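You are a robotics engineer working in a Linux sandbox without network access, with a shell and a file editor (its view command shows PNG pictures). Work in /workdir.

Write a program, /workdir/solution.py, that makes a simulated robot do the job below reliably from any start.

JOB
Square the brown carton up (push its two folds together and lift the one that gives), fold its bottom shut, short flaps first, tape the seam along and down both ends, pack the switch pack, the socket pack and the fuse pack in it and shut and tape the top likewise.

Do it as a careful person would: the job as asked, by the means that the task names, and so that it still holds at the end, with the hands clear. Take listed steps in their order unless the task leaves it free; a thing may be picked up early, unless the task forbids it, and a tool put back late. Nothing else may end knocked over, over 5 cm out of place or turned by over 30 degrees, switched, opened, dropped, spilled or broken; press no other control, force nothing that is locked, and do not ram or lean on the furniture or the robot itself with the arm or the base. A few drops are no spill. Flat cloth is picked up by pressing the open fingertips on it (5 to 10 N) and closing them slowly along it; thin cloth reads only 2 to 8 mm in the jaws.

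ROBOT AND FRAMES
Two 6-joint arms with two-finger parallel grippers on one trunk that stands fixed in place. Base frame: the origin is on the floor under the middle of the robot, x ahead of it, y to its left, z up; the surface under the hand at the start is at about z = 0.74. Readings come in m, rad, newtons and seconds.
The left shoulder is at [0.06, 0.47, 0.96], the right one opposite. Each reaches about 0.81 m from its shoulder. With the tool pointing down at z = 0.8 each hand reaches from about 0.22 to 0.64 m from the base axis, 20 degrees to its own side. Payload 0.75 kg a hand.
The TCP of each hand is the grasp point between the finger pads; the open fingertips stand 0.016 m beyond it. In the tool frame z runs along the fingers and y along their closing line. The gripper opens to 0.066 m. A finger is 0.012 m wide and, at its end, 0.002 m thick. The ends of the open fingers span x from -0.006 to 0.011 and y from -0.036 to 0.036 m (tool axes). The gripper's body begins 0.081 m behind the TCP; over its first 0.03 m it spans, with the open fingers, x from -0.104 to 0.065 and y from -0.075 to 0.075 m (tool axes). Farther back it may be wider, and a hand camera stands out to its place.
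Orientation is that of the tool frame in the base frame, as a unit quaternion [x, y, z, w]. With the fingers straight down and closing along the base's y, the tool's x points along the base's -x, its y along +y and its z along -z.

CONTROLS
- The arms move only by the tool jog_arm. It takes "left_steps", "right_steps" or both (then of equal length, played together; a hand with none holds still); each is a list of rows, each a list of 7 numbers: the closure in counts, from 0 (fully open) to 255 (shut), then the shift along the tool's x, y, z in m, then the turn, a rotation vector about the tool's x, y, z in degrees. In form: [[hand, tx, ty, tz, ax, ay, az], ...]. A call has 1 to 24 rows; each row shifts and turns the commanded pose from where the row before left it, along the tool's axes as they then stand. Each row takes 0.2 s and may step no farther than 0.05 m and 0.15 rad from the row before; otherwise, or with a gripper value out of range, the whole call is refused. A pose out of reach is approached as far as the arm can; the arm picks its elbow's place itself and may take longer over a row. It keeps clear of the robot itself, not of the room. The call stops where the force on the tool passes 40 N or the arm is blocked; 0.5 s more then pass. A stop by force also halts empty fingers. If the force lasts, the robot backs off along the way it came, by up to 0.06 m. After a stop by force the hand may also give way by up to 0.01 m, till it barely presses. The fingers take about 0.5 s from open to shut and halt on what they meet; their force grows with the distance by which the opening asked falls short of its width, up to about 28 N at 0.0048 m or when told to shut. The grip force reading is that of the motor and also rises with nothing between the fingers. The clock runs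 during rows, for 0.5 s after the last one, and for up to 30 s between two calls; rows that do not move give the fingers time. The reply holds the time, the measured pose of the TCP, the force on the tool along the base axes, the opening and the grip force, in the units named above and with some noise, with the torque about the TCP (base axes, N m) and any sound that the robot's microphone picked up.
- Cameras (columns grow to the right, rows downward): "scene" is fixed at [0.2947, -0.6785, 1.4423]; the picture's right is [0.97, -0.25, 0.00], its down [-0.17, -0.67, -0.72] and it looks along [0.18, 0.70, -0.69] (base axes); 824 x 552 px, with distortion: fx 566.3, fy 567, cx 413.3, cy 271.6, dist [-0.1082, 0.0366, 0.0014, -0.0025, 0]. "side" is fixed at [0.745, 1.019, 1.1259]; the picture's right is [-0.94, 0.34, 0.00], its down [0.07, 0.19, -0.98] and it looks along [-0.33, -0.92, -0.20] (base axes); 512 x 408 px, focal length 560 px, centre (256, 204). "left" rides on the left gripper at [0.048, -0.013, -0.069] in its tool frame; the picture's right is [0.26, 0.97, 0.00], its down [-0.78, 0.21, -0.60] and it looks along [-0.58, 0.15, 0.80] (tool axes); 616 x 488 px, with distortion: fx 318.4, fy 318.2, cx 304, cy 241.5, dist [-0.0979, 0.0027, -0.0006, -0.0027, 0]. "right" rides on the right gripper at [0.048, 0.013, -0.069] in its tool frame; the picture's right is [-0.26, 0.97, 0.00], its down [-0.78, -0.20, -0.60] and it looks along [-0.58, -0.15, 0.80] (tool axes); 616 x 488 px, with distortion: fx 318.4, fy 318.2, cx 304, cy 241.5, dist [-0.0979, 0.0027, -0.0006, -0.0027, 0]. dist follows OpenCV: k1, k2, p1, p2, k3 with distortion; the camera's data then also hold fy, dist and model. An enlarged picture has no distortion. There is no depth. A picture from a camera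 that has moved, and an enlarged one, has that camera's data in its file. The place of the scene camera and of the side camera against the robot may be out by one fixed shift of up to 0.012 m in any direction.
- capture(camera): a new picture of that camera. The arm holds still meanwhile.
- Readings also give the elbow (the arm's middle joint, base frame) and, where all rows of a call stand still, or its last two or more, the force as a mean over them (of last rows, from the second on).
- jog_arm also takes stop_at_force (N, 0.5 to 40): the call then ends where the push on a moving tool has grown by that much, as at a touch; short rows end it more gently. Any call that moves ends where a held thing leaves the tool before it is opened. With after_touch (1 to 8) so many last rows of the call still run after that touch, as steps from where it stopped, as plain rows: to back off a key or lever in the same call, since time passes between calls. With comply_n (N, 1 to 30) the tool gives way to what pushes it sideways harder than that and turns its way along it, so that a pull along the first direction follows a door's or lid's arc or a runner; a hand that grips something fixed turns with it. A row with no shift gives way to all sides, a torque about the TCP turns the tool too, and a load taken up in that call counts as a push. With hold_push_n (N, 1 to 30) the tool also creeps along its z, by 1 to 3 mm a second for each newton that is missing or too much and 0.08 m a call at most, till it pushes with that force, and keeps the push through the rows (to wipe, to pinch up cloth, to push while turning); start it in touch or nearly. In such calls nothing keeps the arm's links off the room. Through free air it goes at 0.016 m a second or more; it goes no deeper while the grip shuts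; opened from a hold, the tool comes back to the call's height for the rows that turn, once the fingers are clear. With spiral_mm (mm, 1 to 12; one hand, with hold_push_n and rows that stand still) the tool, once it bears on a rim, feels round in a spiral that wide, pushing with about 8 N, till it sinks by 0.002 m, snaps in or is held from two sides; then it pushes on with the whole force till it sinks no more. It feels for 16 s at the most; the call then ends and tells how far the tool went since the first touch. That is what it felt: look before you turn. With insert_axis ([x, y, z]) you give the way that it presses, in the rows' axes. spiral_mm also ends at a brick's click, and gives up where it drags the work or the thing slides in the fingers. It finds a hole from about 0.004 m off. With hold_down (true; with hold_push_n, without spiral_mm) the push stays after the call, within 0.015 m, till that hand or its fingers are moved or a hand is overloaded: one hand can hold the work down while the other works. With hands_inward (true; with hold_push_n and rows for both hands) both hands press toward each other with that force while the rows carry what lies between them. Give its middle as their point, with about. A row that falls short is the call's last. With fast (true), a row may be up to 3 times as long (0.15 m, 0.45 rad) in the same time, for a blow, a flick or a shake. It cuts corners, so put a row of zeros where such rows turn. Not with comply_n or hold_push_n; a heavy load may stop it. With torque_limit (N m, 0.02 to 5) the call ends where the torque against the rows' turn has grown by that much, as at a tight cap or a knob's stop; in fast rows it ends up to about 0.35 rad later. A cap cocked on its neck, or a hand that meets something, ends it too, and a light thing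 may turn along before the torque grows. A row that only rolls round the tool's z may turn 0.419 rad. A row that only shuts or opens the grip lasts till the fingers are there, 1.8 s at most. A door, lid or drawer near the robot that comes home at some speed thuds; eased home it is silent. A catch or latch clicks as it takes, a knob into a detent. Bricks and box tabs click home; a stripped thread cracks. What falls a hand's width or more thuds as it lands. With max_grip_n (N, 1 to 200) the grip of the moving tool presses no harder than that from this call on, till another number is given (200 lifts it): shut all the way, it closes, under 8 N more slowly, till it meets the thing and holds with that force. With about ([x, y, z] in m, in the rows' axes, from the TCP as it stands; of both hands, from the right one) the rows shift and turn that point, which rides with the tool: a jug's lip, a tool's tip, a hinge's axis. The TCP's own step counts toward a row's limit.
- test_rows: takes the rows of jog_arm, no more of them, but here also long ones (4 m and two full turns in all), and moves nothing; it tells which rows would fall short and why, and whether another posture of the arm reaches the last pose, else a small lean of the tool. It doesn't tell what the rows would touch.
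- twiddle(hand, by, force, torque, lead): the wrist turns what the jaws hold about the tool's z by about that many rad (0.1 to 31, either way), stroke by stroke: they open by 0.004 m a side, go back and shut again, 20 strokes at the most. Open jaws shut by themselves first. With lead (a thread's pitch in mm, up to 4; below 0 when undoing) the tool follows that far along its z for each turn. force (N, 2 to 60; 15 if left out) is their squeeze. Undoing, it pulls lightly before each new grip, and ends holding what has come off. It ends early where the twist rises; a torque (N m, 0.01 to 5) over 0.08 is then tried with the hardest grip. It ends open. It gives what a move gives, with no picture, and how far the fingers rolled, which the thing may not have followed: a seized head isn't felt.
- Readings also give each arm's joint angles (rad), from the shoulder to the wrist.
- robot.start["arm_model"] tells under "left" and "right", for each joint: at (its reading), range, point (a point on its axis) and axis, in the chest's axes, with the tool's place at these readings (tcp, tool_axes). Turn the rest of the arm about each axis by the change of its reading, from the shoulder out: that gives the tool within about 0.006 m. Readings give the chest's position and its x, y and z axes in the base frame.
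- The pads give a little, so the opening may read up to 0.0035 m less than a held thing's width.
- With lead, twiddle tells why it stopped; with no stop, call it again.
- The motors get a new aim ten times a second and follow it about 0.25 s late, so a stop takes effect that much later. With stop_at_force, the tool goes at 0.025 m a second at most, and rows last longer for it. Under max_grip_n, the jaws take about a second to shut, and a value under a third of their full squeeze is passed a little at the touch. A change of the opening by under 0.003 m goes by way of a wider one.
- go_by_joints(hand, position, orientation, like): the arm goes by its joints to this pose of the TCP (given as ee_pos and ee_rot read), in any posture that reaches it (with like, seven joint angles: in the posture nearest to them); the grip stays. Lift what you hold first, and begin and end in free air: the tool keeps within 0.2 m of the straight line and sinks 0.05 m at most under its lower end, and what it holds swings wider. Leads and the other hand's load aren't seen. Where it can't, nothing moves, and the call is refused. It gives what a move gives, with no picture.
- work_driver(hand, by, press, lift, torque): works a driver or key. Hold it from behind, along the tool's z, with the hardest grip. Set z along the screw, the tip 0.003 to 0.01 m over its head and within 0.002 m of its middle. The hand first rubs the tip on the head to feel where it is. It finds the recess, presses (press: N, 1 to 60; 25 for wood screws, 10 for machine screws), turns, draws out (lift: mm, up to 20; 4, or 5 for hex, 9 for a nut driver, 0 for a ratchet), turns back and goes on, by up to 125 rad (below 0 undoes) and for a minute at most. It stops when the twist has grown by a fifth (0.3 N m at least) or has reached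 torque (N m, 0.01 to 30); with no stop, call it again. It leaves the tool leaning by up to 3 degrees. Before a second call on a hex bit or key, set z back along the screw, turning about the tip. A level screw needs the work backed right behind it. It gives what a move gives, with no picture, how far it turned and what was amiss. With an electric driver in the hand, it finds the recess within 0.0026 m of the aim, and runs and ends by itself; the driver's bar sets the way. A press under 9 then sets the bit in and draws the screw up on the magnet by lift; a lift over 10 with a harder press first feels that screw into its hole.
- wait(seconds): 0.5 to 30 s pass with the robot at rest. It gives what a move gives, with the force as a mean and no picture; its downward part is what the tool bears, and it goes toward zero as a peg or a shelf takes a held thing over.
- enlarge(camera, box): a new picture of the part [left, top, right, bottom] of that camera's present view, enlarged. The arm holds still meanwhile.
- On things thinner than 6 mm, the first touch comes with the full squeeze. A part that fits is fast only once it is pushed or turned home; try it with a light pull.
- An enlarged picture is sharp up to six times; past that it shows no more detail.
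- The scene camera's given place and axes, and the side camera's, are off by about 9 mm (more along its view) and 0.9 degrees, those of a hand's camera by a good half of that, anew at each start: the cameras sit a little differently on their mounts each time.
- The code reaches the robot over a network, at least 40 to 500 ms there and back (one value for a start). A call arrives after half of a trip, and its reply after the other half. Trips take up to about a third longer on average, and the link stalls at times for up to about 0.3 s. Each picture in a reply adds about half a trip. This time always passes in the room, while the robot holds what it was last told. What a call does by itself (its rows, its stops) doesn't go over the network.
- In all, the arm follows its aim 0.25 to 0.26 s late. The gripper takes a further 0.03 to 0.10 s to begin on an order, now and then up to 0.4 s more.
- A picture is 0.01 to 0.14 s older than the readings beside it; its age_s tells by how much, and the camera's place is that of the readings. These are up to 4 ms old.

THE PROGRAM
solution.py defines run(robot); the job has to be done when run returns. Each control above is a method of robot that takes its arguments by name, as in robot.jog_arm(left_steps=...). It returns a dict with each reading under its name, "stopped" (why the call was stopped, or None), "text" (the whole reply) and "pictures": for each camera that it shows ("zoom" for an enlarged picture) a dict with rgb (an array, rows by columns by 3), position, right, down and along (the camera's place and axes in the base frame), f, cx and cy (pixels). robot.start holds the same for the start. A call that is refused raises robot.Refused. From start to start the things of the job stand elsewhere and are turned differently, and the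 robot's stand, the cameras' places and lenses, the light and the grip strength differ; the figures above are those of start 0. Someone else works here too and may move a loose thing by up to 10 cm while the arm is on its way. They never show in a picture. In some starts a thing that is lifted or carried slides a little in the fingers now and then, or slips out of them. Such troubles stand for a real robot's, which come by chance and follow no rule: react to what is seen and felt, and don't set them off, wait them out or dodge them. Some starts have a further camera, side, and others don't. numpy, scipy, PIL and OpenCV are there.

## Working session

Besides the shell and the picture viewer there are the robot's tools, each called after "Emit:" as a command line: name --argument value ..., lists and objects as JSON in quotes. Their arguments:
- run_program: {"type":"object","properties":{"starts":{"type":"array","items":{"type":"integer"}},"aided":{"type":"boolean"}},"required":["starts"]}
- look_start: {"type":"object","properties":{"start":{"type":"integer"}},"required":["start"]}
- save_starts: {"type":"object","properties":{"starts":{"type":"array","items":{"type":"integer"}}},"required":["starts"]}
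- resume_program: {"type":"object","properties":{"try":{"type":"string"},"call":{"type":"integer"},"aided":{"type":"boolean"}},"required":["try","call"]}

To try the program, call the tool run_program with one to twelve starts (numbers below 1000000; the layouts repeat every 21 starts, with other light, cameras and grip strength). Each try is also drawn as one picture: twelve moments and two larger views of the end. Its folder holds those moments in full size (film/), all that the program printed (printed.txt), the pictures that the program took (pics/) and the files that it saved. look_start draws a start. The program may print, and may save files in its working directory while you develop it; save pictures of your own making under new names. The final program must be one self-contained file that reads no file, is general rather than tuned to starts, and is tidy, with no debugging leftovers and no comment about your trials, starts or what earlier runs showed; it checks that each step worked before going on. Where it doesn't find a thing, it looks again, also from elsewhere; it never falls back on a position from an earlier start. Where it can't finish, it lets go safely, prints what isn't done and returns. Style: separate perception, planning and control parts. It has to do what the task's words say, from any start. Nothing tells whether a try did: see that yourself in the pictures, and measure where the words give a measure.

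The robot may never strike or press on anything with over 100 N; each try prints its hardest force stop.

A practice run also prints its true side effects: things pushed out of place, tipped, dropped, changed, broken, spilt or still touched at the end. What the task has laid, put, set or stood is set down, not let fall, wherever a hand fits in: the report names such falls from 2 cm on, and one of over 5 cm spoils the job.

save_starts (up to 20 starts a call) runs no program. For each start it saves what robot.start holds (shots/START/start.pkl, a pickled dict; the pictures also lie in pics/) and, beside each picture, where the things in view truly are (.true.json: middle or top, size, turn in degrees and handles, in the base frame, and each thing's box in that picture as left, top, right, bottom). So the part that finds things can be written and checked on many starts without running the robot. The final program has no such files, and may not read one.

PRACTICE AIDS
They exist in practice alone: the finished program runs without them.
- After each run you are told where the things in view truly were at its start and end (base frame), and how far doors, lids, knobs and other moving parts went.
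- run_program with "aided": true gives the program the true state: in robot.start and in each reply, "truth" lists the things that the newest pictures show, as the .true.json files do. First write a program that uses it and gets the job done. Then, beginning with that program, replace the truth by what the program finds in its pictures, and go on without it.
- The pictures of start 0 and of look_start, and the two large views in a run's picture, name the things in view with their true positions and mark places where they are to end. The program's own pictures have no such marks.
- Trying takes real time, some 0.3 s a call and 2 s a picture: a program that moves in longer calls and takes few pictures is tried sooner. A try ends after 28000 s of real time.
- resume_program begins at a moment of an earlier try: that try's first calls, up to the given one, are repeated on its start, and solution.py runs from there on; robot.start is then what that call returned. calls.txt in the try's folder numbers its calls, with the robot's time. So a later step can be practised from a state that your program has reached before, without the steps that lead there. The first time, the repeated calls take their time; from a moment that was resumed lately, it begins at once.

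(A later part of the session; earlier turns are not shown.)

Emit:
run_program --starts '[10,12,13,14,16,17,19,3,9]' --aided true

```text
start 10: the program ran to its end; ended at 1283 s after 502 calls; force stops 0; side effects: none; picture: runs/078_start10/film.png
truly, at the start (base frame, m): brown carton middle [0.418, -0.162, 0.742], turned -107.0 degrees; switch pack middle [0.312, 0.076, 0.757], turned -93.0 degrees; brown carton inside top [0.375, -0.149, 0.818], turned -107.0 degrees; socket pack middle [0.423, 0.083, 0.759], turned 76.0 degrees; fuse pack middle [0.536, 0.095, 0.757], turned -155.0 degrees; brown carton back wall middle [0.373, -0.305, 0.751], turned to 178.0 degrees (shut 90.0, open 0.0); brown carton back top flap middle [0.457, -0.332, 0.751], turned to 0.0 degrees (shut 90.0, open 0.0); brown carton right wall middle [0.362, -0.339, 0.744], turned to 2.0 degrees (shut 90.0, open 0.0); brown carton front top flap middle [0.502, -0.189, 0.742], turned to 0.0 degrees (shut 90.0, open 0.0); brown carton right top flap middle [0.443, -0.364, 0.744], turned to -0.0 degrees (shut 90.0, open 0.0); brown carton left wall middle [0.428, -0.129, 0.748], turned to 2.0 degrees (shut 90.0, open 0.0); brown carton left top flap middle [0.509, -0.154, 0.748], turned to 0.0 degrees (shut 90.0, open 0.0); brown carton back bottom flap middle [0.288, -0.278, 0.751], turned to 0.0 degrees (shut 90.0, open 0.0); brown carton front bottom flap middle [0.333, -0.135, 0.742], turned to 0.0 degrees (shut 90.0, open 0.0); brown carton right bottom flap middle [0.281, -0.313, 0.744], turned to -0.0 degrees (shut 90.0, open 0.0); brown carton left bottom flap middle [0.347, -0.103, 0.748], turned to 0.0 degrees (shut 90.0, open 0.0)
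truly, at the end (base frame, m): brown carton middle [0.463, -0.021, 0.792], turned -54.0 degrees; switch pack middle [0.428, -0.105, 0.764], turned -54.0 degrees; brown carton inside top [0.4, -0.066, 0.748], turned -54.0 degrees; socket pack middle [0.428, -0.103, 0.8], turned 125.0 degrees; fuse pack middle [0.495, 0.142, 0.757], turned -158.0 degrees; brown carton right top flap middle [0.487, -0.185, 0.858], turned to -60.2 degrees (shut 90.0, open 0.0)
truly, parts that move: brown carton back wall turns from 90 (shut) to 0 (open) degrees: 178 at the start, 45 to 178 on the way, 91.6 at the end; brown carton back top flap turns from 90 (shut) to 0 (open) degrees: 0 at the start, -32.2 to 2.9 on the way, -15.9 at the end; brown carton right wall turns from 90 (shut) to 0 (open) degrees: 2 at the start, 2 to 135 on the way, 88.4 at the end; brown carton front top flap turns from 90 (shut) to 0 (open) degrees: 0 at the start, -30.3 to 9.5 on the way, -15.1 at the end; brown carton right top flap turns from 90 (shut) to 0 (open) degrees: -0 at the start, -102.8 to -0 on the way, -60.2 at the end; brown carton left wall turns from 90 (shut) to 0 (open) degrees: 2 at the start, 2 to 135 on the way, 88.4 at the end; brown carton left top flap turns from 90 (shut) to 0 (open) degrees: 0 at the start, -103.1 to 0 on the way, -52.4 at the end; brown carton back bottom flap turns from 90 (shut) to 0 (open) degrees: 0 at the start, -1.6 to 90.4 on the way, 89.9 at the end
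== 0 look the table over @0 0s (395 -234 746) y-108 h-0 u-0 c2 (0 -0 0 0)
40 see survey n16 q[] 12s shift [0.001 0.002 0.414] err (-1 -1 0 2 0 -1 0 0 0 -0) (-0 -0 -0 -0 -0)
== 1 square the carton up @41 81s (395 -234 746) y-108 h-0 u-0 c2 (0 -0 0 0)
== 2 stand the carton bottom up @102 160s (379 -224 819) y-97 h-0 u-0 c92 (-0 -0 0 0)
== 3 fold the bottom shut @117 181s (381 -86 866) y-37 h-90 u0 c87 (-0 -0 0 0)
== 4 tape the bottom @154 227s (385 -82 866) y-34 h-90 u0 c88 (90 91 52 52)
  SNAG the carton is not felt where it was seen  (126 3 -5) (47 0 0) true(82 2 14) p85 axle(-0 -2)
193 see carton n2 q[0.79] 0s err (4 -3) 0.1 c-1 (-4 -4 -39 -37) BAD
  strip |rrr|r|rrr|rrrrrr|r|||r|r|||||r|s (-13 0 -3) lateral -9 0
== 5 stand the carton on its bottom @252 356s (386 -80 866) y-33 h-90 u0 c88 (90 91 90 90)
== 6 open the top flaps wide @268 386s (383 -67 792) y-45 h90 u-0 c92 (-0 -0 1 0)
288 see carton n2 q[0.69] 1s err (2 -2) -0.1 c0 (138 9 0 1) BAD
== 7 pack the switch pack @325 451s (382 -70 793) y-45 h90 u-0 c92 (-60 -60 -16 -15)
== 8 pack the socket pack @349 490s (402 -68 793) y-54 h90 u-0 c92 (-52 -60 -16 -15)
== 9 pack the fuse pack @378 530s (402 -68 792) y-54 h90 u-0 c92 (-52 -60 -16 -15)
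TROUBLE Failure('the fuse pack is not in the carton') [('<lambda>', 2076), ('pack', 2400)]
end @500 (402 -68 792) y-54 h90 u-0 c92 (-52 -60 -16 -15)

start 12: the program ran to its end; ended at 1376 s after 544 calls; force stops 0; side effects: none; picture: runs/078_start12/film.png
truly, at the start (base frame, m): brown carton middle [0.345, 0.039, 0.742], turned -90.0 degrees; switch pack middle [0.257, 0.225, 0.757], turned 121.0 degrees; brown carton inside top [0.3, 0.039, 0.818], turned -90.0 degrees; socket pack middle [0.49, 0.264, 0.759], turned -150.0 degrees; fuse pack middle [0.582, 0.066, 0.757], turned 154.0 degrees; brown carton back wall middle [0.344, -0.111, 0.751], turned to 178.0 degrees (shut 90.0, open 0.0); brown carton left wall middle [0.345, 0.074, 0.748], turned to 2.0 degrees (shut 90.0, open 0.0); brown carton front top flap middle [0.433, 0.039, 0.742], turned to 0.0 degrees (shut 90.0, open 0.0); brown carton back top flap middle [0.433, -0.111, 0.751], turned to 0.0 degrees (shut 90.0, open 0.0); brown carton left top flap middle [0.43, 0.074, 0.748], turned to 0.0 degrees (shut 90.0, open 0.0); brown carton front bottom flap middle [0.256, 0.039, 0.742], turned to 0.0 degrees (shut 90.0, open 0.0); brown carton back bottom flap middle [0.255, -0.111, 0.751], turned to 0.0 degrees (shut 90.0, open 0.0); brown carton left bottom flap middle [0.26, 0.074, 0.748], turned to 0.0 degrees (shut 90.0, open 0.0); red tape gun middle [0.509, -0.348, 0.769], turned 5.0 degrees; carton leaflet middle [0.774, -0.005, 0.873], turned -90.0 degrees
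truly, at the end (base frame, m): brown carton middle [0.437, -0.007, 0.792], turned -44.0 degrees; switch pack middle [0.416, -0.099, 0.764], turned 137.0 degrees; brown carton inside top [0.384, -0.062, 0.748], turned -44.0 degrees; socket pack middle [0.42, -0.097, 0.8], turned -44.0 degrees; fuse pack middle [0.345, -0.021, 0.764], turned 136.0 degrees
truly, parts that move: brown carton back wall turns from 90 (shut) to 0 (open) degrees: 178 at the start, 45 to 178 on the way, 92.4 at the end; brown carton left wall turns from 90 (shut) to 0 (open) degrees: 2 at the start, 2 to 135 on the way, 87.6 at the end; brown carton front top flap turns from 90 (shut) to 0 (open) degrees: 0 at the start, -31 to 90.3 on the way, 90.2 at the end; brown carton back top flap turns from 90 (shut) to 0 (open) degrees: 0 at the start, -30.4 to 90.3 on the way, 90 at the end; brown carton left top flap turns from 90 (shut) to 0 (open) degrees: 0 at the start, -104.1 to 97.1 on the way, 89.9 at the end; brown carton front bottom flap turns from 90 (shut) to 0 (open) degrees: 0 at the start, -0.8 to 90.3 on the way, 90 at the end; brown carton back bottom flap turns from 90 (shut) to 0 (open) degrees: 0 at the start, -1.4 to 90.3 on the way, 90 at the end; brown carton left bottom flap turns from 90 (shut) to 0 (open) degrees: 0 at the start, 0 to 149.7 on the way, 89.7 at the end
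== 0 look the table over @0 0s (345 -36 746) y-90 h-0 u0 c2 (0 0 0 0)
40 see survey n16 q[] 12s shift [-0.    -0.001 -0.262] err (-0 -2 1 -2 4 4 -3 -0 -2 -0) (0 0 -10 0 1)
== 1 square the carton up @41 82s (344 -36 746) y-90 h-0 u0 c2 (0 -0 0 0)
== 2 stand the carton bottom up @81 130s (345 -53 819) y-96 h-0 u0 c92 (-0 -0 0 0)
== 3 fold the bottom shut @99 154s (380 -87 866) y-37 h-90 u0 c87 (-0 -0 0 0)
== 4 tape the bottom @136 199s (391 -78 866) y-36 h-90 u0 c88 (90 89 52 52)
  strip |rrr||rrrrr|rrrrrr|r||||r||||r||||s (-10 0 -6) lateral -7 6
== 5 stand the carton on its bottom @215 299s (391 -75 866) y-36 h-90 u0 c88 (90 90 90 90)
== 6 open the top flaps wide @230 323s (386 -66 792) y-43 h90 u0 c92 (-0 0 1 0)
== 7 pack the switch pack @268 365s (384 -69 792) y-45 h90 u-0 c92 (-61 -61 -15 -16)
== 8 pack the socket pack @300 414s (384 -69 792) y-45 h90 u-0 c92 (-61 -61 -15 -15)
== 9 pack the fuse pack @326 456s (384 -69 792) y-45 h90 u-0 c92 (-61 -61 -15 -15)
== 10 fold the top shut @373 515s (382 -69 792) y-46 h90 u-0 c92 (-61 -61 -15 -15)
402 ['tuck:2364', 'fold_top'] STOP stopped in row 2 (right hand): the held thing left the tool; the commanded pose is now the measured one
== 11 tape the top @445 596s (380 -72 792) y-48 h90 u-0 c92 (89 89 52 53)
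468 ['begin_alone:2113', 'lay_tape'] STOP stopped in row 8 (right hand): the held thing left the tool; the commanded pose is now the measured one
  strip |rrr|r|rrrr|rrrrrr|r|||r|r|||r|s (-17 0 -8) lateral -9 2
end @542 (386 -65 792) y-44 h90 u-0 c92 (90 90 90 90)

start 13: the program ran to its end; ended at 872 s after 354 calls; force stops 0; side effects: none; picture: runs/078_start13/film.png
truly, at the start (base frame, m): brown carton middle [0.315, -0.094, 0.742], turned -74.0 degrees; switch pack middle [0.381, 0.132, 0.757], turned 96.0 degrees; brown carton inside top [0.272, -0.106, 0.818], turned -74.0 degrees; socket pack middle [0.524, 0.126, 0.759], turned -124.0 degrees; fuse pack middle [0.595, -0.111, 0.757], turned -54.0 degrees; brown carton back wall middle [0.356, -0.238, 0.751], turned to 178.0 degrees (shut 90.0, open 0.0); brown carton right wall middle [0.366, -0.272, 0.744], turned to 2.0 degrees (shut 90.0, open 0.0); brown carton back bottom flap middle [0.27, -0.263, 0.751], turned to 0.0 degrees (shut 90.0, open 0.0); brown carton back top flap middle [0.441, -0.214, 0.751], turned to 0.0 degrees (shut 90.0, open 0.0); brown carton right bottom flap middle [0.284, -0.295, 0.744], turned to -0.0 degrees (shut 90.0, open 0.0); brown carton right top flap middle [0.447, -0.249, 0.744], turned to -0.0 degrees (shut 90.0, open 0.0); brown carton left top flap middle [0.387, -0.037, 0.748], turned to 0.0 degrees (shut 90.0, open 0.0); brown carton left wall middle [0.305, -0.06, 0.748], turned to 2.0 degrees (shut 90.0, open 0.0); brown carton front bottom flap middle [0.229, -0.119, 0.742], turned to 0.0 degrees (shut 90.0, open 0.0); brown carton front top flap middle [0.4, -0.07, 0.742], turned to 0.0 degrees (shut 90.0, open 0.0);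 brown carton left bottom flap middle [0.223, -0.084, 0.748], turned to 0.0 degrees (shut 90.0, open 0.0)
truly, at the end (base frame, m): brown carton middle [0.425, -0.006, 0.792], turned -44.0 degrees; switch pack middle [0.409, -0.097, 0.764], turned 136.0 degrees; brown carton inside top [0.371, -0.061, 0.748], turned -44.0 degrees; socket pack middle [0.407, -0.099, 0.8], turned -42.0 degrees; fuse pack middle [0.556, 0.182, 0.757], turned -10.0 degrees
truly, parts that move: brown carton back wall turns from 90 (shut) to 0 (open) degrees: 178 at the start, 45 to 178 on the way, 92.2 at the end; brown carton right wall turns from 90 (shut) to 0 (open) degrees: 2 at the start, 2 to 92.4 on the way, 87.8 at the end; brown carton back bottom flap turns from 90 (shut) to 0 (open) degrees: 0 at the start, -1.5 to 90.3 on the way, 90 at the end; brown carton back top flap turns from 90 (shut) to 0 (open) degrees: 0 at the start, -30.1 to 2.7 on the way, -14.7 at the end; brown carton right bottom flap turns from 90 (shut) to 0 (open) degrees: -0 at the start, -0 to 150.3 on the way, 89.8 at the end; brown carton right top flap turns from 90 (shut) to 0 (open) degrees: -0 at the start, -103.7 to -0 on the way, -60.2 at the end; brown carton left top flap turns from 90 (shut) to 0 (open) degrees: 0 at the start, -101.6 to 0 on the way, -59 at the end; brown carton left wall turns from 90 (shut) to 0 (open) degrees: 2 at the start, 2 to 135 on the way, 87.8 at the end
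== 0 look the table over @0 0s (335 -166 746) y-74 h-0 u0 c2 (0 -0 0 0)
40 see survey n16 q[] 11s shift [ 0.007 -0.003 -0.58 ] err (0 -1 0 0 0 0 0 0 -1 -0) (-0 -0 0 -0 -0)
== 1 square the carton up @41 77s (335 -166 747) y-74 h-0 u0 c2 (0 -0 0 0)
== 2 stand the carton bottom up @104 156s (345 -165 819) y-93 h-0 u0 c92 (0 0 0 0)
== 3 fold the bottom shut @119 178s (374 -86 866) y-37 h-90 u0 c88 (0 0 0 0)
== 4 tape the bottom @156 221s (379 -79 866) y-35 h-90 u0 c88 (90 90 52 52)
  strip |rrr|r|rrrr|rrrrrr|r|||r||r||||r|s (-18 0 -9) lateral -6 -1
== 5 stand the carton on its bottom @232 319s (376 -79 866) y-34 h-90 u0 c88 (90 90 90 90)
== 6 open the top flaps wide @248 343s (379 -63 792) y-42 h90 u0 c92 (0 -0 1 1)
== 7 pack the switch pack @286 383s (374 -63 792) y-45 h90 u-0 c92 (-59 -60 -15 -17)
== 8 pack the socket pack @308 416s (373 -64 792) y-44 h90 u-0 c92 (-59 -60 -15 -16)
== 9 pack the fuse pack @336 462s (373 -64 792) y-44 h90 u-0 c92 (-59 -60 -15 -16)
352 see lying n5 q[0.16, 0.38, 0.3, 0.33, 0.33] 2s FAILED
TROUBLE Failure('not seen') [('<lambda>', 2076), ('pack', 2393), ('slide_pack', 2159), ('find_pack', 2014), ('find_lying', 2732), ('judge', 2710)]
end @352 (373 -64 792) y-44 h90 u-0 c92 (-59 -60 -15 -16)

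start 14: the program ran to its end; ended at 1237 s after 500 calls; force stops 0; side effects: none; picture: runs/078_start14/film.png
truly, at the start (base frame, m): brown carton middle [0.422, -0.093, 0.742], turned -86.0 degrees; switch pack middle [0.364, 0.114, 0.757], turned -40.0 degrees; brown carton inside top [0.378, -0.096, 0.818], turned -86.0 degrees; socket pack middle [0.512, 0.14, 0.759], turned 134.0 degrees; fuse pack middle [0.654, 0.108, 0.757], turned -80.0 degrees; brown carton front bottom flap middle [0.334, -0.1, 0.742], turned to 0.0 degrees (shut 90.0, open 0.0); brown carton left bottom flap middle [0.335, -0.064, 0.748], turned to 0.0 degrees (shut 90.0, open 0.0); brown carton back bottom flap middle [0.344, -0.249, 0.751], turned to 0.0 degrees (shut 90.0, open 0.0); brown carton left wall middle [0.42, -0.058, 0.748], turned to 2.0 degrees (shut 90.0, open 0.0); brown carton back wall middle [0.433, -0.243, 0.751], turned to 178.0 degrees (shut 90.0, open 0.0); brown carton right bottom flap middle [0.351, -0.284, 0.744], turned to -0.0 degrees (shut 90.0, open 0.0); brown carton right wall middle [0.436, -0.278, 0.744], turned to 2.0 degrees (shut 90.0, open 0.0); brown carton left top flap middle [0.505, -0.052, 0.748], turned to 0.0 degrees (shut 90.0, open 0.0); brown carton front top flap middle [0.511, -0.087, 0.742], turned to 0.0 degrees (shut 90.0, open 0.0); brown carton back top flap middle [0.522, -0.236, 0.751], turned to 0.0 degrees (shut 90.0, open 0.0); brown carton right top flap middle [0.52, -0.272, 0.744], turned to -0.0 degrees (shut 90.0, open 0.0)
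truly, at the end (base frame, m): brown carton middle [0.436, -0.019, 0.792], turned -45.0 degrees; switch pack middle [0.416, -0.105, 0.764], turned 135.0 degrees; brown carton inside top [0.382, -0.073, 0.748], turned -45.0 degrees; socket pack middle [0.412, -0.101, 0.8], turned 133.0 degrees; fuse pack middle [0.338, -0.029, 0.764], turned -45.0 degrees
truly, parts that move: brown carton front bottom flap turns from 90 (shut) to 0 (open) degrees: 0 at the start, -1.5 to 90.3 on the way, 90 at the end; brown carton left bottom flap turns from 90 (shut) to 0 (open) degrees: 0 at the start, 0 to 150 on the way, 89.7 at the end; brown carton back bottom flap turns from 90 (shut) to 0 (open) degrees: 0 at the start, -1.6 to 90.3 on the way, 90 at the end; brown carton left wall turns from 90 (shut) to 0 (open) degrees: 2 at the start, 2 to 135 on the way, 90.6 at the end; brown carton back wall turns from 90 (shut) to 0 (open) degrees: 178 at the start, 45 to 178 on the way, 89.4 at the end; brown carton right bottom flap turns from 90 (shut) to 0 (open) degrees: -0 at the start, -0 to 147.8 on the way, 89.7 at the end; brown carton right wall turns from 90 (shut) to 0 (open) degrees: 2 at the start, 2 to 135 on the way, 90.6 at the end; brown carton left top flap turns from 90 (shut) to 0 (open) degrees: 0 at the start, -102.7 to 98.7 on the way, 89.9 at the end
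== 0 look the table over @0 0s (428 -168 746) y-86 h-0 u0 c2 (0 -0 0 0)
42 see survey n16 q[] 12s shift [ 0.002 -0.002  0.053] err (-0 -0 0 1 1 0 -0 -0 -0 -0) (0 -0 -0 0 -0)
== 1 square the carton up @43 80s (428 -168 746) y-86 h-0 u0 c2 (0 -0 0 0)
== 2 stand the carton bottom up @85 133s (431 -172 819) y-85 h-0 u0 c92 (-0 -0 0 0)
== 3 fold the bottom shut @102 155s (382 -86 866) y-36 h-90 u0 c86 (-0 -0 0 0)
== 4 tape the bottom @139 201s (384 -87 866) y-35 h-90 u0 c90 (90 89 52 52)
  strip |rr||r|r|rrrr|rrrrrr|r|||r|r|||||r|s (-0 0 0) lateral -5 2
== 5 stand the carton on its bottom @218 304s (381 -85 866) y-34 h-90 u0 c90 (90 90 90 90)
== 6 open the top flaps wide @233 327s (381 -68 792) y-42 h90 u-0 c90 (-0 -0 1 1)
251 see carton n2 q[0.74] 1s err (1 2) -0.3 c0 (1 3 17 3) BAD
== 7 pack the switch pack @269 363s (382 -67 792) y-44 h90 u-0 c90 (-60 -60 -17 -15)
== 8 pack the socket pack @291 397s (381 -68 792) y-44 h90 u-0 c90 (-60 -60 -17 -15)
== 9 pack the fuse pack @319 443s (381 -68 792) y-44 h90 u-0 c90 (-60 -60 -17 -15)
== 10 fold the top shut @353 495s (381 -69 792) y-44 h90 u-0 c90 (-60 -60 -17 -15)
== 11 tape the top @422 571s (381 -72 792) y-45 h90 u-0 c89 (88 88 51 52)
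  strip |rrr|r|rrrr|rrrrrr|r|||r|r|||||r|s (-10 0 -6) lateral -5 6
end @498 (381 -72 792) y-45 h90 u-0 c89 (90 90 90 90)

start 16: the program ran to its end; ended at 1216 s after 517 calls; force stops 0; side effects: none; picture: runs/078_start16/film.png
truly, at the start (base frame, m): brown carton middle [0.307, -0.133, 0.742], turned -85.0 degrees; switch pack middle [0.241, 0.068, 0.757], turned 128.0 degrees; brown carton inside top [0.262, -0.137, 0.818], turned -85.0 degrees; socket pack middle [0.392, 0.076, 0.759], turned -18.0 degrees; fuse pack middle [0.602, -0.17, 0.757], turned 92.0 degrees; brown carton back top flap middle [0.408, -0.275, 0.751], turned to 0.0 degrees (shut 90.0, open 0.0); brown carton right top flap middle [0.408, -0.31, 0.744], turned to -0.0 degrees (shut 90.0, open 0.0); brown carton left top flap middle [0.388, -0.091, 0.748], turned to 0.0 degrees (shut 90.0, open 0.0); brown carton left wall middle [0.303, -0.098, 0.748], turned to 2.0 degrees (shut 90.0, open 0.0); brown carton back wall middle [0.32, -0.283, 0.751], turned to 178.0 degrees (shut 90.0, open 0.0); brown carton right wall middle [0.323, -0.318, 0.744], turned to 2.0 degrees (shut 90.0, open 0.0); red tape gun middle [0.443, -0.465, 0.769], turned 16.0 degrees; brown carton front top flap middle [0.395, -0.125, 0.742], turned to 0.0 degrees (shut 90.0, open 0.0); brown carton left bottom flap middle [0.219, -0.106, 0.748], turned to 0.0 degrees (shut 90.0, open 0.0); brown carton back bottom flap middle [0.231, -0.291, 0.751], turned to 0.0 degrees (shut 90.0, open 0.0); brown carton right bottom flap middle [0.238, -0.325, 0.744], turned to -0.0 degrees (shut 90.0, open 0.0)
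truly, at the end (base frame, m): brown carton middle [0.436, -0.005, 0.792], turned -44.0 degrees; switch pack middle [0.414, -0.094, 0.764], turned 136.0 degrees; brown carton inside top [0.383, -0.06, 0.748], turned -44.0 degrees; socket pack middle [0.417, -0.096, 0.8], turned -43.0 degrees; fuse pack middle [0.342, -0.021, 0.764], turned 134.0 degrees; brown carton right top flap middle [0.437, -0.114, 0.839], turned to 89.9 degrees (shut 90.0, open 0.0); brown carton back top flap middle [0.359, -0.092, 0.843], turned to 90.0 degrees (shut 90.0, open 0.0)
truly, parts that move: brown carton back top flap turns from 90 (shut) to 0 (open) degrees: 0 at the start, -33 to 90.3 on the way, 90 at the end; brown carton right top flap turns from 90 (shut) to 0 (open) degrees: -0 at the start, -103.2 to 104.3 on the way, 89.9 at the end; brown carton left top flap turns from 90 (shut) to 0 (open) degrees: 0 at the start, -102.8 to 100.2 on the way, 89.9 at the end; brown carton left wall turns from 90 (shut) to 0 (open) degrees: 2 at the start, 2 to 135 on the way, 88 at the end; brown carton back wall turns from 90 (shut) to 0 (open) degrees: 178 at the start, 45 to 178 on the way, 92 at the end; brown carton right wall turns from 90 (shut) to 0 (open) degrees: 2 at the start, 2 to 135 on the way, 88 at the end; brown carton front top flap turns from 90 (shut) to 0 (open) degrees: 0 at the start, -30.7 to 90.3 on the way, 90.2 at the end; brown carton left bottom flap turns from 90 (shut) to 0 (open) degrees: 0 at the start, 0 to 149.9 on the way, 89.7 at the end
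== 0 look the table over @0 0s (313 -208 746) y-85 h-0 u0 c2 (0 -0 0 0)
41 see survey n16 q[] 11s shift [-0.004 -0.004 -0.86 ] err (1 -1 0 1 0 0 -0 -0 -1 -0) (-0 -0 -1 0 -0)
== 1 square the carton up @42 82s (313 -208 746) y-85 h-0 u0 c2 (0 -0 0 0)
== 2 stand the carton bottom up @108 158s (349 -141 819) y-87 h-0 u-0 c92 (-0 -0 0 0)
== 3 fold the bottom shut @123 177s (383 -83 866) y-36 h-90 u0 c87 (-0 -0 0 0)
== 4 tape the bottom @160 216s (388 -76 866) y-37 h-90 u0 c88 (90 91 52 52)
  strip |rrr|r|rrr|rrrrrr|r|||r|r|||||r|s (-15 0 0) lateral -9 0
== 5 stand the carton on its bottom @239 311s (386 -74 866) y-36 h-90 u0 c88 (90 91 90 90)
== 6 open the top flaps wide @253 332s (389 -63 792) y-42 h90 u0 c92 (-0 0 1 1)
271 see carton n2 q[0.82] 1s err (-1 2) -0.2 c-0 (1 -0 19 2) BAD
== 7 pack the switch pack @289 372s (384 -59 792) y-45 h90 u-0 c92 (-60 -60 -16 -15)
== 8 pack the socket pack @309 402s (385 -60 792) y-45 h90 u-0 c92 (-60 -60 -16 -15)
== 9 pack the fuse pack @336 442s (384 -60 792) y-43 h90 u-0 c92 (-60 -60 -16 -13)
== 10 fold the top shut @371 489s (384 -60 792) y-43 h90 u-0 c92 (-60 -60 -16 -13)
== 11 tape the top @439 556s (384 -62 792) y-44 h90 u-0 c92 (89 88 52 53)
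  strip |rrr|r|rrrr|rrrrrr|r|||r||r||||r|s (-9 0 1) lateral -4 7
end @515 (384 -63 792) y-44 h90 u-0 c92 (90 90 90 90)

start 17: the program ran to its end; ended at 770 s after 354 calls; force stops 0; side effects: none; picture: runs/078_start17/film.png
truly, at the start (base frame, m): brown carton middle [0.357, -0.008, 0.742], turned -79.0 degrees; switch pack middle [0.311, 0.213, 0.757], turned -65.0 degrees; brown carton inside top [0.313, -0.017, 0.818], turned -79.0 degrees; socket pack middle [0.501, 0.269, 0.759], turned 165.0 degrees; fuse pack middle [0.559, 0.078, 0.757], turned -102.0 degrees; brown carton back wall middle [0.386, -0.155, 0.751], turned to 178.0 degrees (shut 90.0, open 0.0); brown carton back bottom flap middle [0.299, -0.172, 0.751], turned to 0.0 degrees (shut 90.0, open 0.0); brown carton left wall middle [0.35, 0.026, 0.748], turned to 2.0 degrees (shut 90.0, open 0.0); brown carton front bottom flap middle [0.27, -0.025, 0.742], turned to 0.0 degrees (shut 90.0, open 0.0); brown carton left bottom flap middle [0.267, 0.01, 0.748], turned to 0.0 degrees (shut 90.0, open 0.0); brown carton right wall middle [0.393, -0.19, 0.744], turned to 2.0 degrees (shut 90.0, open 0.0); brown carton back top flap middle [0.473, -0.138, 0.751], turned to 0.0 degrees (shut 90.0, open 0.0); brown carton right bottom flap middle [0.309, -0.206, 0.744], turned to -0.0 degrees (shut 90.0, open 0.0); brown carton front top flap middle [0.444, 0.009, 0.742], turned to 0.0 degrees (shut 90.0, open 0.0); brown carton left top flap middle [0.433, 0.043, 0.748], turned to 0.0 degrees (shut 90.0, open 0.0); red tape gun middle [0.425, -0.323, 0.769], turned 2.0 degrees
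truly, at the end (base frame, m): brown carton middle [0.437, -0.003, 0.792], turned -43.0 degrees; switch pack middle [0.421, -0.095, 0.764], turned -44.0 degrees; brown carton inside top [0.385, -0.059, 0.748], turned -43.0 degrees; socket pack middle [0.42, -0.093, 0.8], turned 137.0 degrees; fuse pack middle [0.515, 0.135, 0.757], turned -101.0 degrees
truly, parts that move: brown carton back wall turns from 90 (shut) to 0 (open) degrees: 178 at the start, 45 to 178 on the way, 92.5 at the end; brown carton back bottom flap turns from 90 (shut) to 0 (open) degrees: 0 at the start, -1.5 to 90.3 on the way, 90 at the end; brown carton left wall turns from 90 (shut) to 0 (open) degrees: 2 at the start, 2 to 135 on the way, 87.5 at the end; brown carton front bottom flap turns from 90 (shut) to 0 (open) degrees: 0 at the start, -1.1 to 90.3 on the way, 90.1 at the end; brown carton left bottom flap turns from 90 (shut) to 0 (open) degrees: 0 at the start, 0 to 149.8 on the way, 89.8 at the end; brown carton right wall turns from 90 (shut) to 0 (open) degrees: 2 at the start, 2 to 135 on the way, 87.5 at the end; brown carton back top flap turns from 90 (shut) to 0 (open) degrees: 0 at the start, -31.4 to 2.3 on the way, -15.4 at the end; brown carton right bottom flap turns from 90 (shut) to 0 (open) degrees: -0 at the start, -0 to 148.1 on the way, 89.8 at the end
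== 0 look the table over @0 0s (372 -82 746) y-79 h-0 u0 c2 (0 -0 0 0)
40 see survey n16 q[] 12s shift [-0.003 -0.003 -0.223] err (-0 -0 0 -0 -0 1 0 0 0 -1) (-0 0 -1 0 0)
== 1 square the carton up @41 81s (372 -82 746) y-79 h-0 u0 c2 (0 -0 0 0)
== 2 stand the carton bottom up @91 137s (375 8 819) y-92 h-0 u0 c92 (0 0 0 0)
== 3 fold the bottom shut @106 158s (383 -64 866) y-36 h-90 u0 c89 (0 0 0 0)
== 4 tape the bottom @143 196s (393 -59 866) y-35 h-90 u0 c87 (90 89 52 52)
  strip |rrr||rrrr|rrrrrr|r||||r|||||r|||s (-10 0 -2) lateral -6 4
== 5 stand the carton on its bottom @224 286s (392 -58 866) y-34 h-90 u0 c87 (90 90 90 90)
== 6 open the top flaps wide @240 308s (391 -58 792) y-43 h90 u0 c92 (0 0 1 1)
== 7 pack the switch pack @276 342s (389 -60 792) y-44 h90 u0 c92 (-60 -60 -15 -16)
== 8 pack the socket pack @298 372s (387 -61 792) y-43 h90 u-0 c92 (-60 -60 -15 -16)
== 9 pack the fuse pack @325 413s (387 -61 792) y-43 h90 u-0 c92 (-60 -60 -15 -16)
352 see lying n5 q[0.12, 0.3, 0.49, 0.48, 0.31] 2s FAILED
TROUBLE Failure('not seen') [('<lambda>', 2076), ('pack', 2388), ('find_pack', 2014), ('find_lying', 2732), ('judge', 2710)]
end @352 (387 -61 792) y-43 h90 u0 c92 (-60 -60 -15 -16)

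start 19: the program ran to its end; ended at 1270 s after 522 calls; force stops 0; side effects: none; picture: runs/078_start19/film.png
truly, at the start (base frame, m): brown carton middle [0.363, -0.089, 0.742], turned -87.0 degrees; switch pack middle [0.452, 0.159, 0.757], turned -175.0 degrees; brown carton inside top [0.318, -0.091, 0.818], turned -87.0 degrees; socket pack middle [0.61, 0.132, 0.759], turned 118.0 degrees; fuse pack middle [0.63, -0.096, 0.757], turned 72.0 degrees; brown carton back wall middle [0.371, -0.238, 0.751], turned to 178.0 degrees (shut 90.0, open 0.0); brown carton right wall middle [0.373, -0.274, 0.744], turned to 2.0 degrees (shut 90.0, open 0.0); brown carton back bottom flap middle [0.282, -0.243, 0.751], turned to 0.0 degrees (shut 90.0, open 0.0); brown carton back top flap middle [0.46, -0.234, 0.751], turned to 0.0 degrees (shut 90.0, open 0.0); brown carton right bottom flap middle [0.288, -0.278, 0.744], turned to -0.0 degrees (shut 90.0, open 0.0); brown carton right top flap middle [0.458, -0.269, 0.744], turned to -0.0 degrees (shut 90.0, open 0.0); brown carton left wall middle [0.361, -0.054, 0.748], turned to 2.0 degrees (shut 90.0, open 0.0); brown carton front bottom flap middle [0.274, -0.094, 0.742], turned to 0.0 degrees (shut 90.0, open 0.0); brown carton front top flap middle [0.452, -0.084, 0.742], turned to 0.0 degrees (shut 90.0, open 0.0); brown carton left bottom flap middle [0.276, -0.058, 0.748], turned to 0.0 degrees (shut 90.0, open 0.0); brown carton left top flap middle [0.446, -0.049, 0.748], turned to 0.0 degrees (shut 90.0, open 0.0)
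truly, at the end (base frame, m): brown carton middle [0.436, -0.013, 0.792], turned -42.0 degrees; switch pack middle [0.42, -0.103, 0.764], turned 138.0 degrees; brown carton inside top [0.385, -0.07, 0.748], turned -42.0 degrees; socket pack middle [0.421, -0.102, 0.8], turned 138.0 degrees; fuse pack middle [0.342, -0.032, 0.764], turned 138.0 degrees; brown carton right top flap middle [0.441, -0.121, 0.839], turned to 89.9 degrees (shut 90.0, open 0.0); brown carton back top flap middle [0.362, -0.101, 0.843], turned to 90.0 degrees (shut 90.0, open 0.0)
truly, parts that move: brown carton back wall turns from 90 (shut) to 0 (open) degrees: 178 at the start, 45 to 178 on the way, 91.3 at the end; brown carton right wall turns from 90 (shut) to 0 (open) degrees: 2 at the start, 2 to 135 on the way, 88.7 at the end; brown carton back bottom flap turns from 90 (shut) to 0 (open) degrees: 0 at the start, -1.5 to 90.4 on the way, 90 at the end; brown carton back top flap turns from 90 (shut) to 0 (open) degrees: 0 at the start, -32.2 to 90.3 on the way, 90 at the end; brown carton right bottom flap turns from 90 (shut) to 0 (open) degrees: -0 at the start, -0 to 150.6 on the way, 89.7 at the end; brown carton right top flap turns from 90 (shut) to 0 (open) degrees: -0 at the start, -101 to 104.3 on the way, 89.9 at the end; brown carton left wall turns from 90 (shut) to 0 (open) degrees: 2 at the start, 2 to 135 on the way, 88.7 at the end; brown carton front bottom flap turns from 90 (shut) to 0 (open) degrees: 0 at the start, -1 to 90.4 on the way, 90 at the end
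== 0 look the table over @0 0s (368 -164 746) y-87 h-0 u0 c2 (0 -0 0 0)
40 see survey n16 q[] 12s shift [-0.002  0.003 -0.002] err (-0 -0 0 0 0 -0 0 -0 -1 -0) (0 -0 -0 0 0)
== 1 square the carton up @41 81s (368 -164 746) y-87 h-0 u0 c2 (0 -0 0 0)
== 2 stand the carton bottom up @77 126s (369 -168 819) y-87 h-0 u0 c92 (-0 -0 0 0)
== 3 fold the bottom shut @92 146s (381 -92 866) y-39 h-90 u0 c89 (-0 -0 0 0)
== 4 tape the bottom @130 192s (378 -93 866) y-38 h-90 u0 c88 (90 91 52 52)
  SNAG the carton is not felt where it was seen  (126 -1 -2) (61 0 0) true(67 -2 14) p85 axle(-1 -2)
171 see carton n2 q[0.64] 0s err (0 0) -0.3 c0 (-3 -4 -39 -37) BAD
  strip |rrr|r|rrrr|rrrrrr|r|||r|r|||||r|s (-14 0 -9) lateral -7 -1
== 5 stand the carton on its bottom @232 320s (378 -91 866) y-38 h-90 u0 c88 (90 91 90 90)
== 6 open the top flaps wide @246 346s (387 -69 792) y-42 h90 u0 c92 (-0 -0 1 1)
== 7 pack the switch pack @283 386s (386 -71 792) y-44 h90 u-0 c92 (-60 -59 -16 -16)
== 8 pack the socket pack @304 418s (384 -71 792) y-44 h90 u-0 c92 (-60 -58 -16 -15)
== 9 pack the fuse pack @330 456s (384 -71 792) y-44 h90 u-0 c92 (-60 -58 -16 -15)
== 10 fold the top shut @363 497s (384 -71 792) y-43 h90 u-0 c92 (-61 -58 -16 -15)
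== 11 tape the top @430 567s (381 -77 792) y-46 h90 u-0 c91 (88 88 51 52)
445 see lying n1 q[0.63] 1s err (18 6) -0.9 BAD
  strip |rrr|r|rrrr|rrrrrr|r|||r|r|||||r|s (-16 0 -9) lateral -8 0
end @520 (387 -72 792) y-42 h90 u-0 c91 (90 90 90 90)

start 3: the program ran to its end; ended at 1148 s after 508 calls; force stops 0; side effects: none; picture: runs/078_start3/film.png
truly, at the start (base frame, m): brown carton middle [0.441, -0.016, 0.742], turned -81.0 degrees; switch pack middle [0.394, 0.199, 0.757], turned -23.0 degrees; brown carton inside top [0.397, -0.023, 0.818], turned -81.0 degrees; socket pack middle [0.609, 0.167, 0.759], turned -26.0 degrees; fuse pack middle [0.633, -0.07, 0.757], turned 108.0 degrees; brown carton left bottom flap middle [0.352, 0.006, 0.748], turned to 0.0 degrees (shut 90.0, open 0.0); brown carton back bottom flap middle [0.376, -0.178, 0.751], turned to 0.0 degrees (shut 90.0, open 0.0); brown carton left wall middle [0.436, 0.019, 0.748], turned to 2.0 degrees (shut 90.0, open 0.0); brown carton front bottom flap middle [0.353, -0.03, 0.742], turned to 0.0 degrees (shut 90.0, open 0.0); brown carton right bottom flap middle [0.386, -0.212, 0.744], turned to -0.0 degrees (shut 90.0, open 0.0); brown carton back wall middle [0.464, -0.164, 0.751], turned to 178.0 degrees (shut 90.0, open 0.0); brown carton left top flap middle [0.52, 0.032, 0.748], turned to 0.0 degrees (shut 90.0, open 0.0); brown carton right wall middle [0.47, -0.199, 0.744], turned to 2.0 degrees (shut 90.0, open 0.0); brown carton front top flap middle [0.529, -0.002, 0.742], turned to 0.0 degrees (shut 90.0, open 0.0); brown carton back top flap middle [0.552, -0.151, 0.751], turned to 0.0 degrees (shut 90.0, open 0.0); red tape gun middle [0.43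, -0.377, 0.769], turned -2.0 degrees
truly, at the end (base frame, m): brown carton middle [0.436, -0.008, 0.792], turned -45.0 degrees; switch pack middle [0.419, -0.097, 0.764], turned -44.0 degrees; brown carton inside top [0.383, -0.063, 0.748], turned -45.0 degrees; socket pack middle [0.421, -0.098, 0.8], turned -45.0 degrees; fuse pack middle [0.342, -0.023, 0.764], turned 134.0 degrees
truly, parts that move: brown carton left bottom flap turns from 90 (shut) to 0 (open) degrees: 0 at the start, 0 to 149.6 on the way, 89.7 at the end; brown carton back bottom flap turns from 90 (shut) to 0 (open) degrees: 0 at the start, -1.3 to 90.3 on the way, 90 at the end; brown carton left wall turns from 90 (shut) to 0 (open) degrees: 2 at the start, 2 to 135 on the way, 88.5 at the end; brown carton front bottom flap turns from 90 (shut) to 0 (open) degrees: 0 at the start, -1.1 to 90.3 on the way, 90 at the end; brown carton right bottom flap turns from 90 (shut) to 0 (open) degrees: -0 at the start, -0 to 149.1 on the way, 89.7 at the end; brown carton back wall turns from 90 (shut) to 0 (open) degrees: 178 at the start, 45 to 178 on the way, 91.5 at the end; brown carton left top flap turns from 90 (shut) to 0 (open) degrees: 0 at the start, -103.5 to 98.7 on the way, 89.9 at the end; brown carton right wall turns from 90 (shut) to 0 (open) degrees: 2 at the start, 2 to 135 on the way, 88.5 at the end
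== 0 look the table over @0 0s (454 -90 746) y-81 h-0 u0 c2 (0 -0 0 0)
40 see survey n16 q[] 11s shift [-0.003 -0.005 -0.404] err (-1 0 1 -0 1 0 1 -1 -1 0) (-0 1 -1 -0 -0)
== 1 square the carton up @41 72s (454 -90 746) y-81 h-0 u0 c2 (0 -0 0 0)
== 2 stand the carton bottom up @101 149s (369 -29 819) y-88 h-0 u0 c92 (-0 0 0 0)
== 3 fold the bottom shut @116 168s (383 -84 866) y-38 h-90 u0 c89 (-0 0 0 0)
== 4 tape the bottom @153 209s (387 -80 866) y-36 h-90 u0 c88 (90 90 52 52)
  strip |rrr|r|rrrr|rrrrrr|r|||r|r|||||r|s (-13 0 -3) lateral -7 8
== 5 stand the carton on its bottom @229 300s (386 -78 866) y-36 h-90 u0 c88 (90 90 90 90)
== 6 open the top flaps wide @244 320s (386 -64 792) y-43 h90 u0 c92 (-0 0 1 1)
262 see carton n2 q[0.73] 1s err (1 3) -0.3 c0 (2 -1 17 1) BAD
== 7 pack the switch pack @280 353s (383 -62 792) y-44 h90 u-0 c92 (-60 -60 -17 -16)
== 8 pack the socket pack @304 388s (383 -62 792) y-44 h90 u-0 c92 (-60 -60 -17 -16)
== 9 pack the fuse pack @331 430s (383 -62 792) y-44 h90 u-0 c92 (-60 -60 -17 -16)
== 10 fold the top shut @365 477s (383 -62 792) y-44 h90 u-0 c92 (-60 -60 -17 -16)
== 11 tape the top @433 547s (383 -64 792) y-45 h90 u-0 c92 (88 88 51 52)
  strip |rsrsrrr||rrrr|rrrrrr|r|||r|||r|||sr|s (-3 0 -3) lateral -2 16
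end @506 (384 -65 792) y-45 h90 u0 c92 (90 90 90 90)

start 9: the program ran to its end; ended at 948 s after 367 calls; force stops 0; side effects: none; picture: runs/078_start9/film.png
truly, at the start (base frame, m): brown carton middle [0.409, -0.151, 0.742], turned -84.0 degrees; switch pack middle [0.35, 0.055, 0.757], turned 62.0 degrees; brown carton inside top [0.365, -0.155, 0.818], turned -84.0 degrees; socket pack middle [0.497, 0.069, 0.759], turned 126.0 degrees; fuse pack middle [0.611, -0.133, 0.757], turned 96.0 degrees; brown carton back wall middle [0.424, -0.3, 0.751], turned to 178.0 degrees (shut 90.0, open 0.0); brown carton back bottom flap middle [0.336, -0.309, 0.751], turned to 0.0 degrees (shut 90.0, open 0.0); brown carton right wall middle [0.428, -0.335, 0.744], turned to 2.0 degrees (shut 90.0, open 0.0); brown carton right bottom flap middle [0.343, -0.344, 0.744], turned to -0.0 degrees (shut 90.0, open 0.0); brown carton back top flap middle [0.513, -0.291, 0.751], turned to 0.0 degrees (shut 90.0, open 0.0); brown carton right top flap middle [0.512, -0.327, 0.744], turned to -0.0 degrees (shut 90.0, open 0.0); brown carton left wall middle [0.406, -0.116, 0.748], turned to 2.0 degrees (shut 90.0, open 0.0); brown carton left bottom flap middle [0.321, -0.125, 0.748], turned to 0.0 degrees (shut 90.0, open 0.0); brown carton front bottom flap middle [0.321, -0.16, 0.742], turned to 0.0 degrees (shut 90.0, open 0.0); brown carton left top flap middle [0.49, -0.108, 0.748], turned to 0.0 degrees (shut 90.0, open 0.0); brown carton front top flap middle [0.498, -0.142, 0.742], turned to 0.0 degrees (shut 90.0, open 0.0)
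truly, at the end (base frame, m): brown carton middle [0.437, -0.014, 0.792], turned -45.0 degrees; switch pack middle [0.416, -0.102, 0.764], turned 136.0 degrees; brown carton inside top [0.383, -0.068, 0.748], turned -45.0 degrees; socket pack middle [0.419, -0.103, 0.8], turned 137.0 degrees; fuse pack middle [0.341, -0.027, 0.764], turned 135.0 degrees
truly, parts that move: brown carton back wall turns from 90 (shut) to 0 (open) degrees: 178 at the start, 45 to 178 on the way, 91.3 at the end; brown carton back bottom flap turns from 90 (shut) to 0 (open) degrees: 0 at the start, -1.5 to 90.3 on the way, 89.9 at the end; brown carton right wall turns from 90 (shut) to 0 (open) degrees: 2 at the start, 2 to 135 on the way, 88.7 at the end; brown carton right bottom flap turns from 90 (shut) to 0 (open) degrees: -0 at the start, -0 to 150 on the way, 89.8 at the end; brown carton back top flap turns from 90 (shut) to 0 (open) degrees: 0 at the start, -32 to 2.7 on the way, -15.8 at the end; brown carton right top flap turns from 90 (shut) to 0 (open) degrees: -0 at the start, -103.9 to -0 on the way, -60.5 at the end; brown carton left wall turns from 90 (shut) to 0 (open) degrees: 2 at the start, 2 to 135 on the way, 88.7 at the end; brown carton left bottom flap turns from 90 (shut) to 0 (open) degrees: 0 at the start, 0 to 150.3 on the way, 89.8 at the end
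== 0 look the table over @0 0s (417 -225 746) y-84 h-0 u0 c2 (0 -0 0 0)
40 see survey n16 q[] 12s shift [-0.003  0.005  0.818] err (0 -1 -0 0 -0 1 0 0 0 -0) (-0 -1 0 -0 -1)
== 1 square the carton up @41 73s (417 -225 746) y-84 h-0 u0 c2 (0 -0 0 0)
== 2 stand the carton bottom up @104 145s (374 -222 819) y-89 h-0 u0 c92 (0 0 0 0)
== 3 fold the bottom shut @119 166s (381 -93 866) y-37 h-90 u0 c86 (0 0 0 0)
== 4 tape the bottom @156 206s (384 -89 866) y-37 h-90 u0 c89 (90 90 52 52)
  strip |rrr|r|rrr|rrrrrrr|r|||r|r|||||r|s (-4 0 1) lateral -5 0
== 5 stand the carton on its bottom @232 301s (383 -85 866) y-36 h-90 u0 c89 (90 90 90 90)
== 6 open the top flaps wide @248 328s (388 -72 792) y-43 h90 u0 c91 (0 -0 1 1)
266 see carton n2 q[0.84] 1s err (-0 1) 0.1 c0 (1 1 17 2) BAD
== 7 pack the switch pack @284 366s (385 -69 793) y-45 h90 u-0 c91 (-60 -60 -16 -15)
== 8 pack the socket pack @306 401s (385 -69 793) y-45 h90 u-0 c91 (-60 -60 -16 -15)
== 9 pack the fuse pack @336 449s (385 -69 792) y-45 h90 u-0 c91 (-60 -60 -16 -15)
365 see lying n5 q[0.0, 0.5, 0.46, 0.05, 0.05] 3s FAILED
TROUBLE Failure('not seen') [('<lambda>', 2076), ('pack', 2388), ('find_pack', 2014), ('find_lying', 2732), ('judge', 2710)]
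end @365 (385 -69 792) y-45 h90 u-0 c91 (-60 -60 -16 -15)
```

```bash
cd /workdir; cat dev/off.py; for r in 13 17 9 10; do echo == $r; sed -n '/== 9/,$p' runs/078_start$r/log.txt | grep "see " | head -12; done
```

```text
import glob,pickle,sys,time
exec(compile(''.join(open(f).read() for f in sorted(glob.glob('/workdir/src/p[1-9]_*.py'))),'prog','exec'))
np.set_printoptions(precision=3,suppress=True,linewidth=200)
def survey(run):
    raw,mounts,truth=pickle.load(open(f'/workdir/runs/{run}/survey.pkl','rb'))
    arms={h:Arm(h) for h in HANDS}
    for h in HANDS: arms[h].camera=mounts[h]
    views=[]
    for p,h,q,o in raw:
        p['rgb']=cv2.imdecode(p['rgb'],1); views.append(View(p,h,mounts[h],arms,q,o))
    return views,mounts,truth
def calibrated(run):
    import os
    views,mounts,truth=survey(run); f=f'/workdir/runs/{run}/cal2.pkl'; arms=views[0].arms
    if os.path.exists(f):
        pts,miss,c=pickle.load(open(f,'rb'))
        for h in HANDS: arms[h].offsets,arms[h].camera=c[h]
        for v in views: v.place()
    else:
        pts,miss=calibrate(views,mounts); pickle.dump((pts,miss,{h:(arms[h].offsets,arms[h].camera) for h in HANDS}),open(f,'wb'))
    return views,pts,miss,truth
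def sheet(ims,cols,w,name='a'):
    ims=[cv2.resize(i,(w,int(i.shape[0]*w/i.shape[1])),interpolation=cv2.INTER_AREA) for i in ims]
    ims=[i if i.ndim==3 else np.dstack([i]*3) for i in ims]
    ims+=[ims[0]*0]*(-len(ims)%cols)
    cv2.imwrite(f'/workdir/v/{name}.png',np.vstack([np.hstack(ims[i:i+cols]) for i in range(0,len(ims),cols)])[...,::-1])
import os
def shim():
    src=open('/workdir/dev/aid.py').read(); a=src.index('def true_pose'); b=src.index('RealEyes = Eyes'); exec(src[a:b],globals())
shim()
def f3(v,k=1000): return '('+' '.join('%.0f'%(k*x) for x in v)+')'
def seen(path):
    """a recorded perception call: the record, with views and scene rebuilt, and Eyes on them"""
    d=pickle.load(open(path,'rb')); arms={h:Arm(h) for h in HANDS}
    for h in HANDS: a=arms[h]; a.offsets,a.seat,a.camera,a.held=d['arms'][h]
    views=[]
    for png,hand,f,mid,q,o in d['views']:
        v=View.__new__(View); v.arms,v.hand,v.f,v.middle,v.postures,v.openings,v.rgb=arms,hand,f,mid,q,o,cv2.imdecode(png,1); v.place(); views.append(v)
    d['views']=views; d['scene']=unplain(d['scene']); d['args']=unplain(d['args']); d['got']=unplain(d['got'])
    e=Eyes.__new__(Eyes); e.scene,e.card,e.mounts=d['scene'],d['card'],d['mounts']
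    e.control=type('C',(),dict(arms=arms,pose=staticmethod(lambda h:d['poses'][h])))(); d['eyes']=e
    return d
def draw(view,boxes,col=(0,255,255),im=None):
    im=view.rgb.copy() if im is None else im
    for b in boxes:
        pts,dirs=b.edges(.004); P=b.centre+(pts*b.half)@b.axes.T
        vis=~np.any([o.hides(P,view.position) for o in boxes],axis=0)
        for x,y in view.project(P[vis]):
            if 0<=x<im.shape[1]-.5 and 0<=y<im.shape[0]-.5: im[int(round(y)),int(round(x))]=col
    return im
== 13
338 see lying n1 q[0.95] 0s err (2 -1) -0.6 
352 see lying n5 q[0.16, 0.38, 0.3, 0.33, 0.33] 2s FAILED
== 17
330 see lying n2 q[0.79, 0.69] 1s err (0 -0) 0.5 
342 see lying n2 q[0.61, 0.51] 1s err (0 0) -0.5 
352 see lying n5 q[0.12, 0.3, 0.49, 0.48, 0.31] 2s FAILED
== 9
338 see lying n1 q[0.92] 0s err (-0 1) 0.1 
347 see held n2 q[0.48] 0s (-0 -1 -3)(-0 -2 -0) err(-0 1 -0) err(-1 -0 -3)
350 see carton n2 q[0.76] 1s err (-1 1) -0.3 c0 (1 1 1 2) 
365 see lying n5 q[0.0, 0.5, 0.46, 0.05, 0.05] 3s FAILED
== 10
382 see lying n2 q[0.73, 0.78] 1s err (-0 0) -0.2 
395 see lying n3 q[0.24, 0.44, 0.52] 1s err (-0 -1) -0.5 
397 see lying n1 q[0.94] 0s err (0 -2) -0.4 
410 see lying n3 q[0.24, 0.45, 0.57] 1s err (0 0) 0.4 
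414 see lying n2 q[0.64, 0.62] 1s err (1 -1) -0.0 
425 see lying n2 q[0.7, 0.56] 1s err (0 -0) 0.3 
429 see lying n2 q[0.45, 0.59] 1s err (-3 -0) 0.4 
439 see lying n2 q[0.6, 0.59] 1s err (1 1) -0.3 
443 see lying n2 q[0.44, 0.59] 1s err (-2 1) -0.1 
454 see lying n2 q[0.67, 0.5] 1s err (1 -1) 0.0 
458 see lying n2 q[0.44, 0.59] 1s err (-2 -0) 0.0 
467 see lying n1 q[0.85] 0s err (0 -1) -0.1 
```

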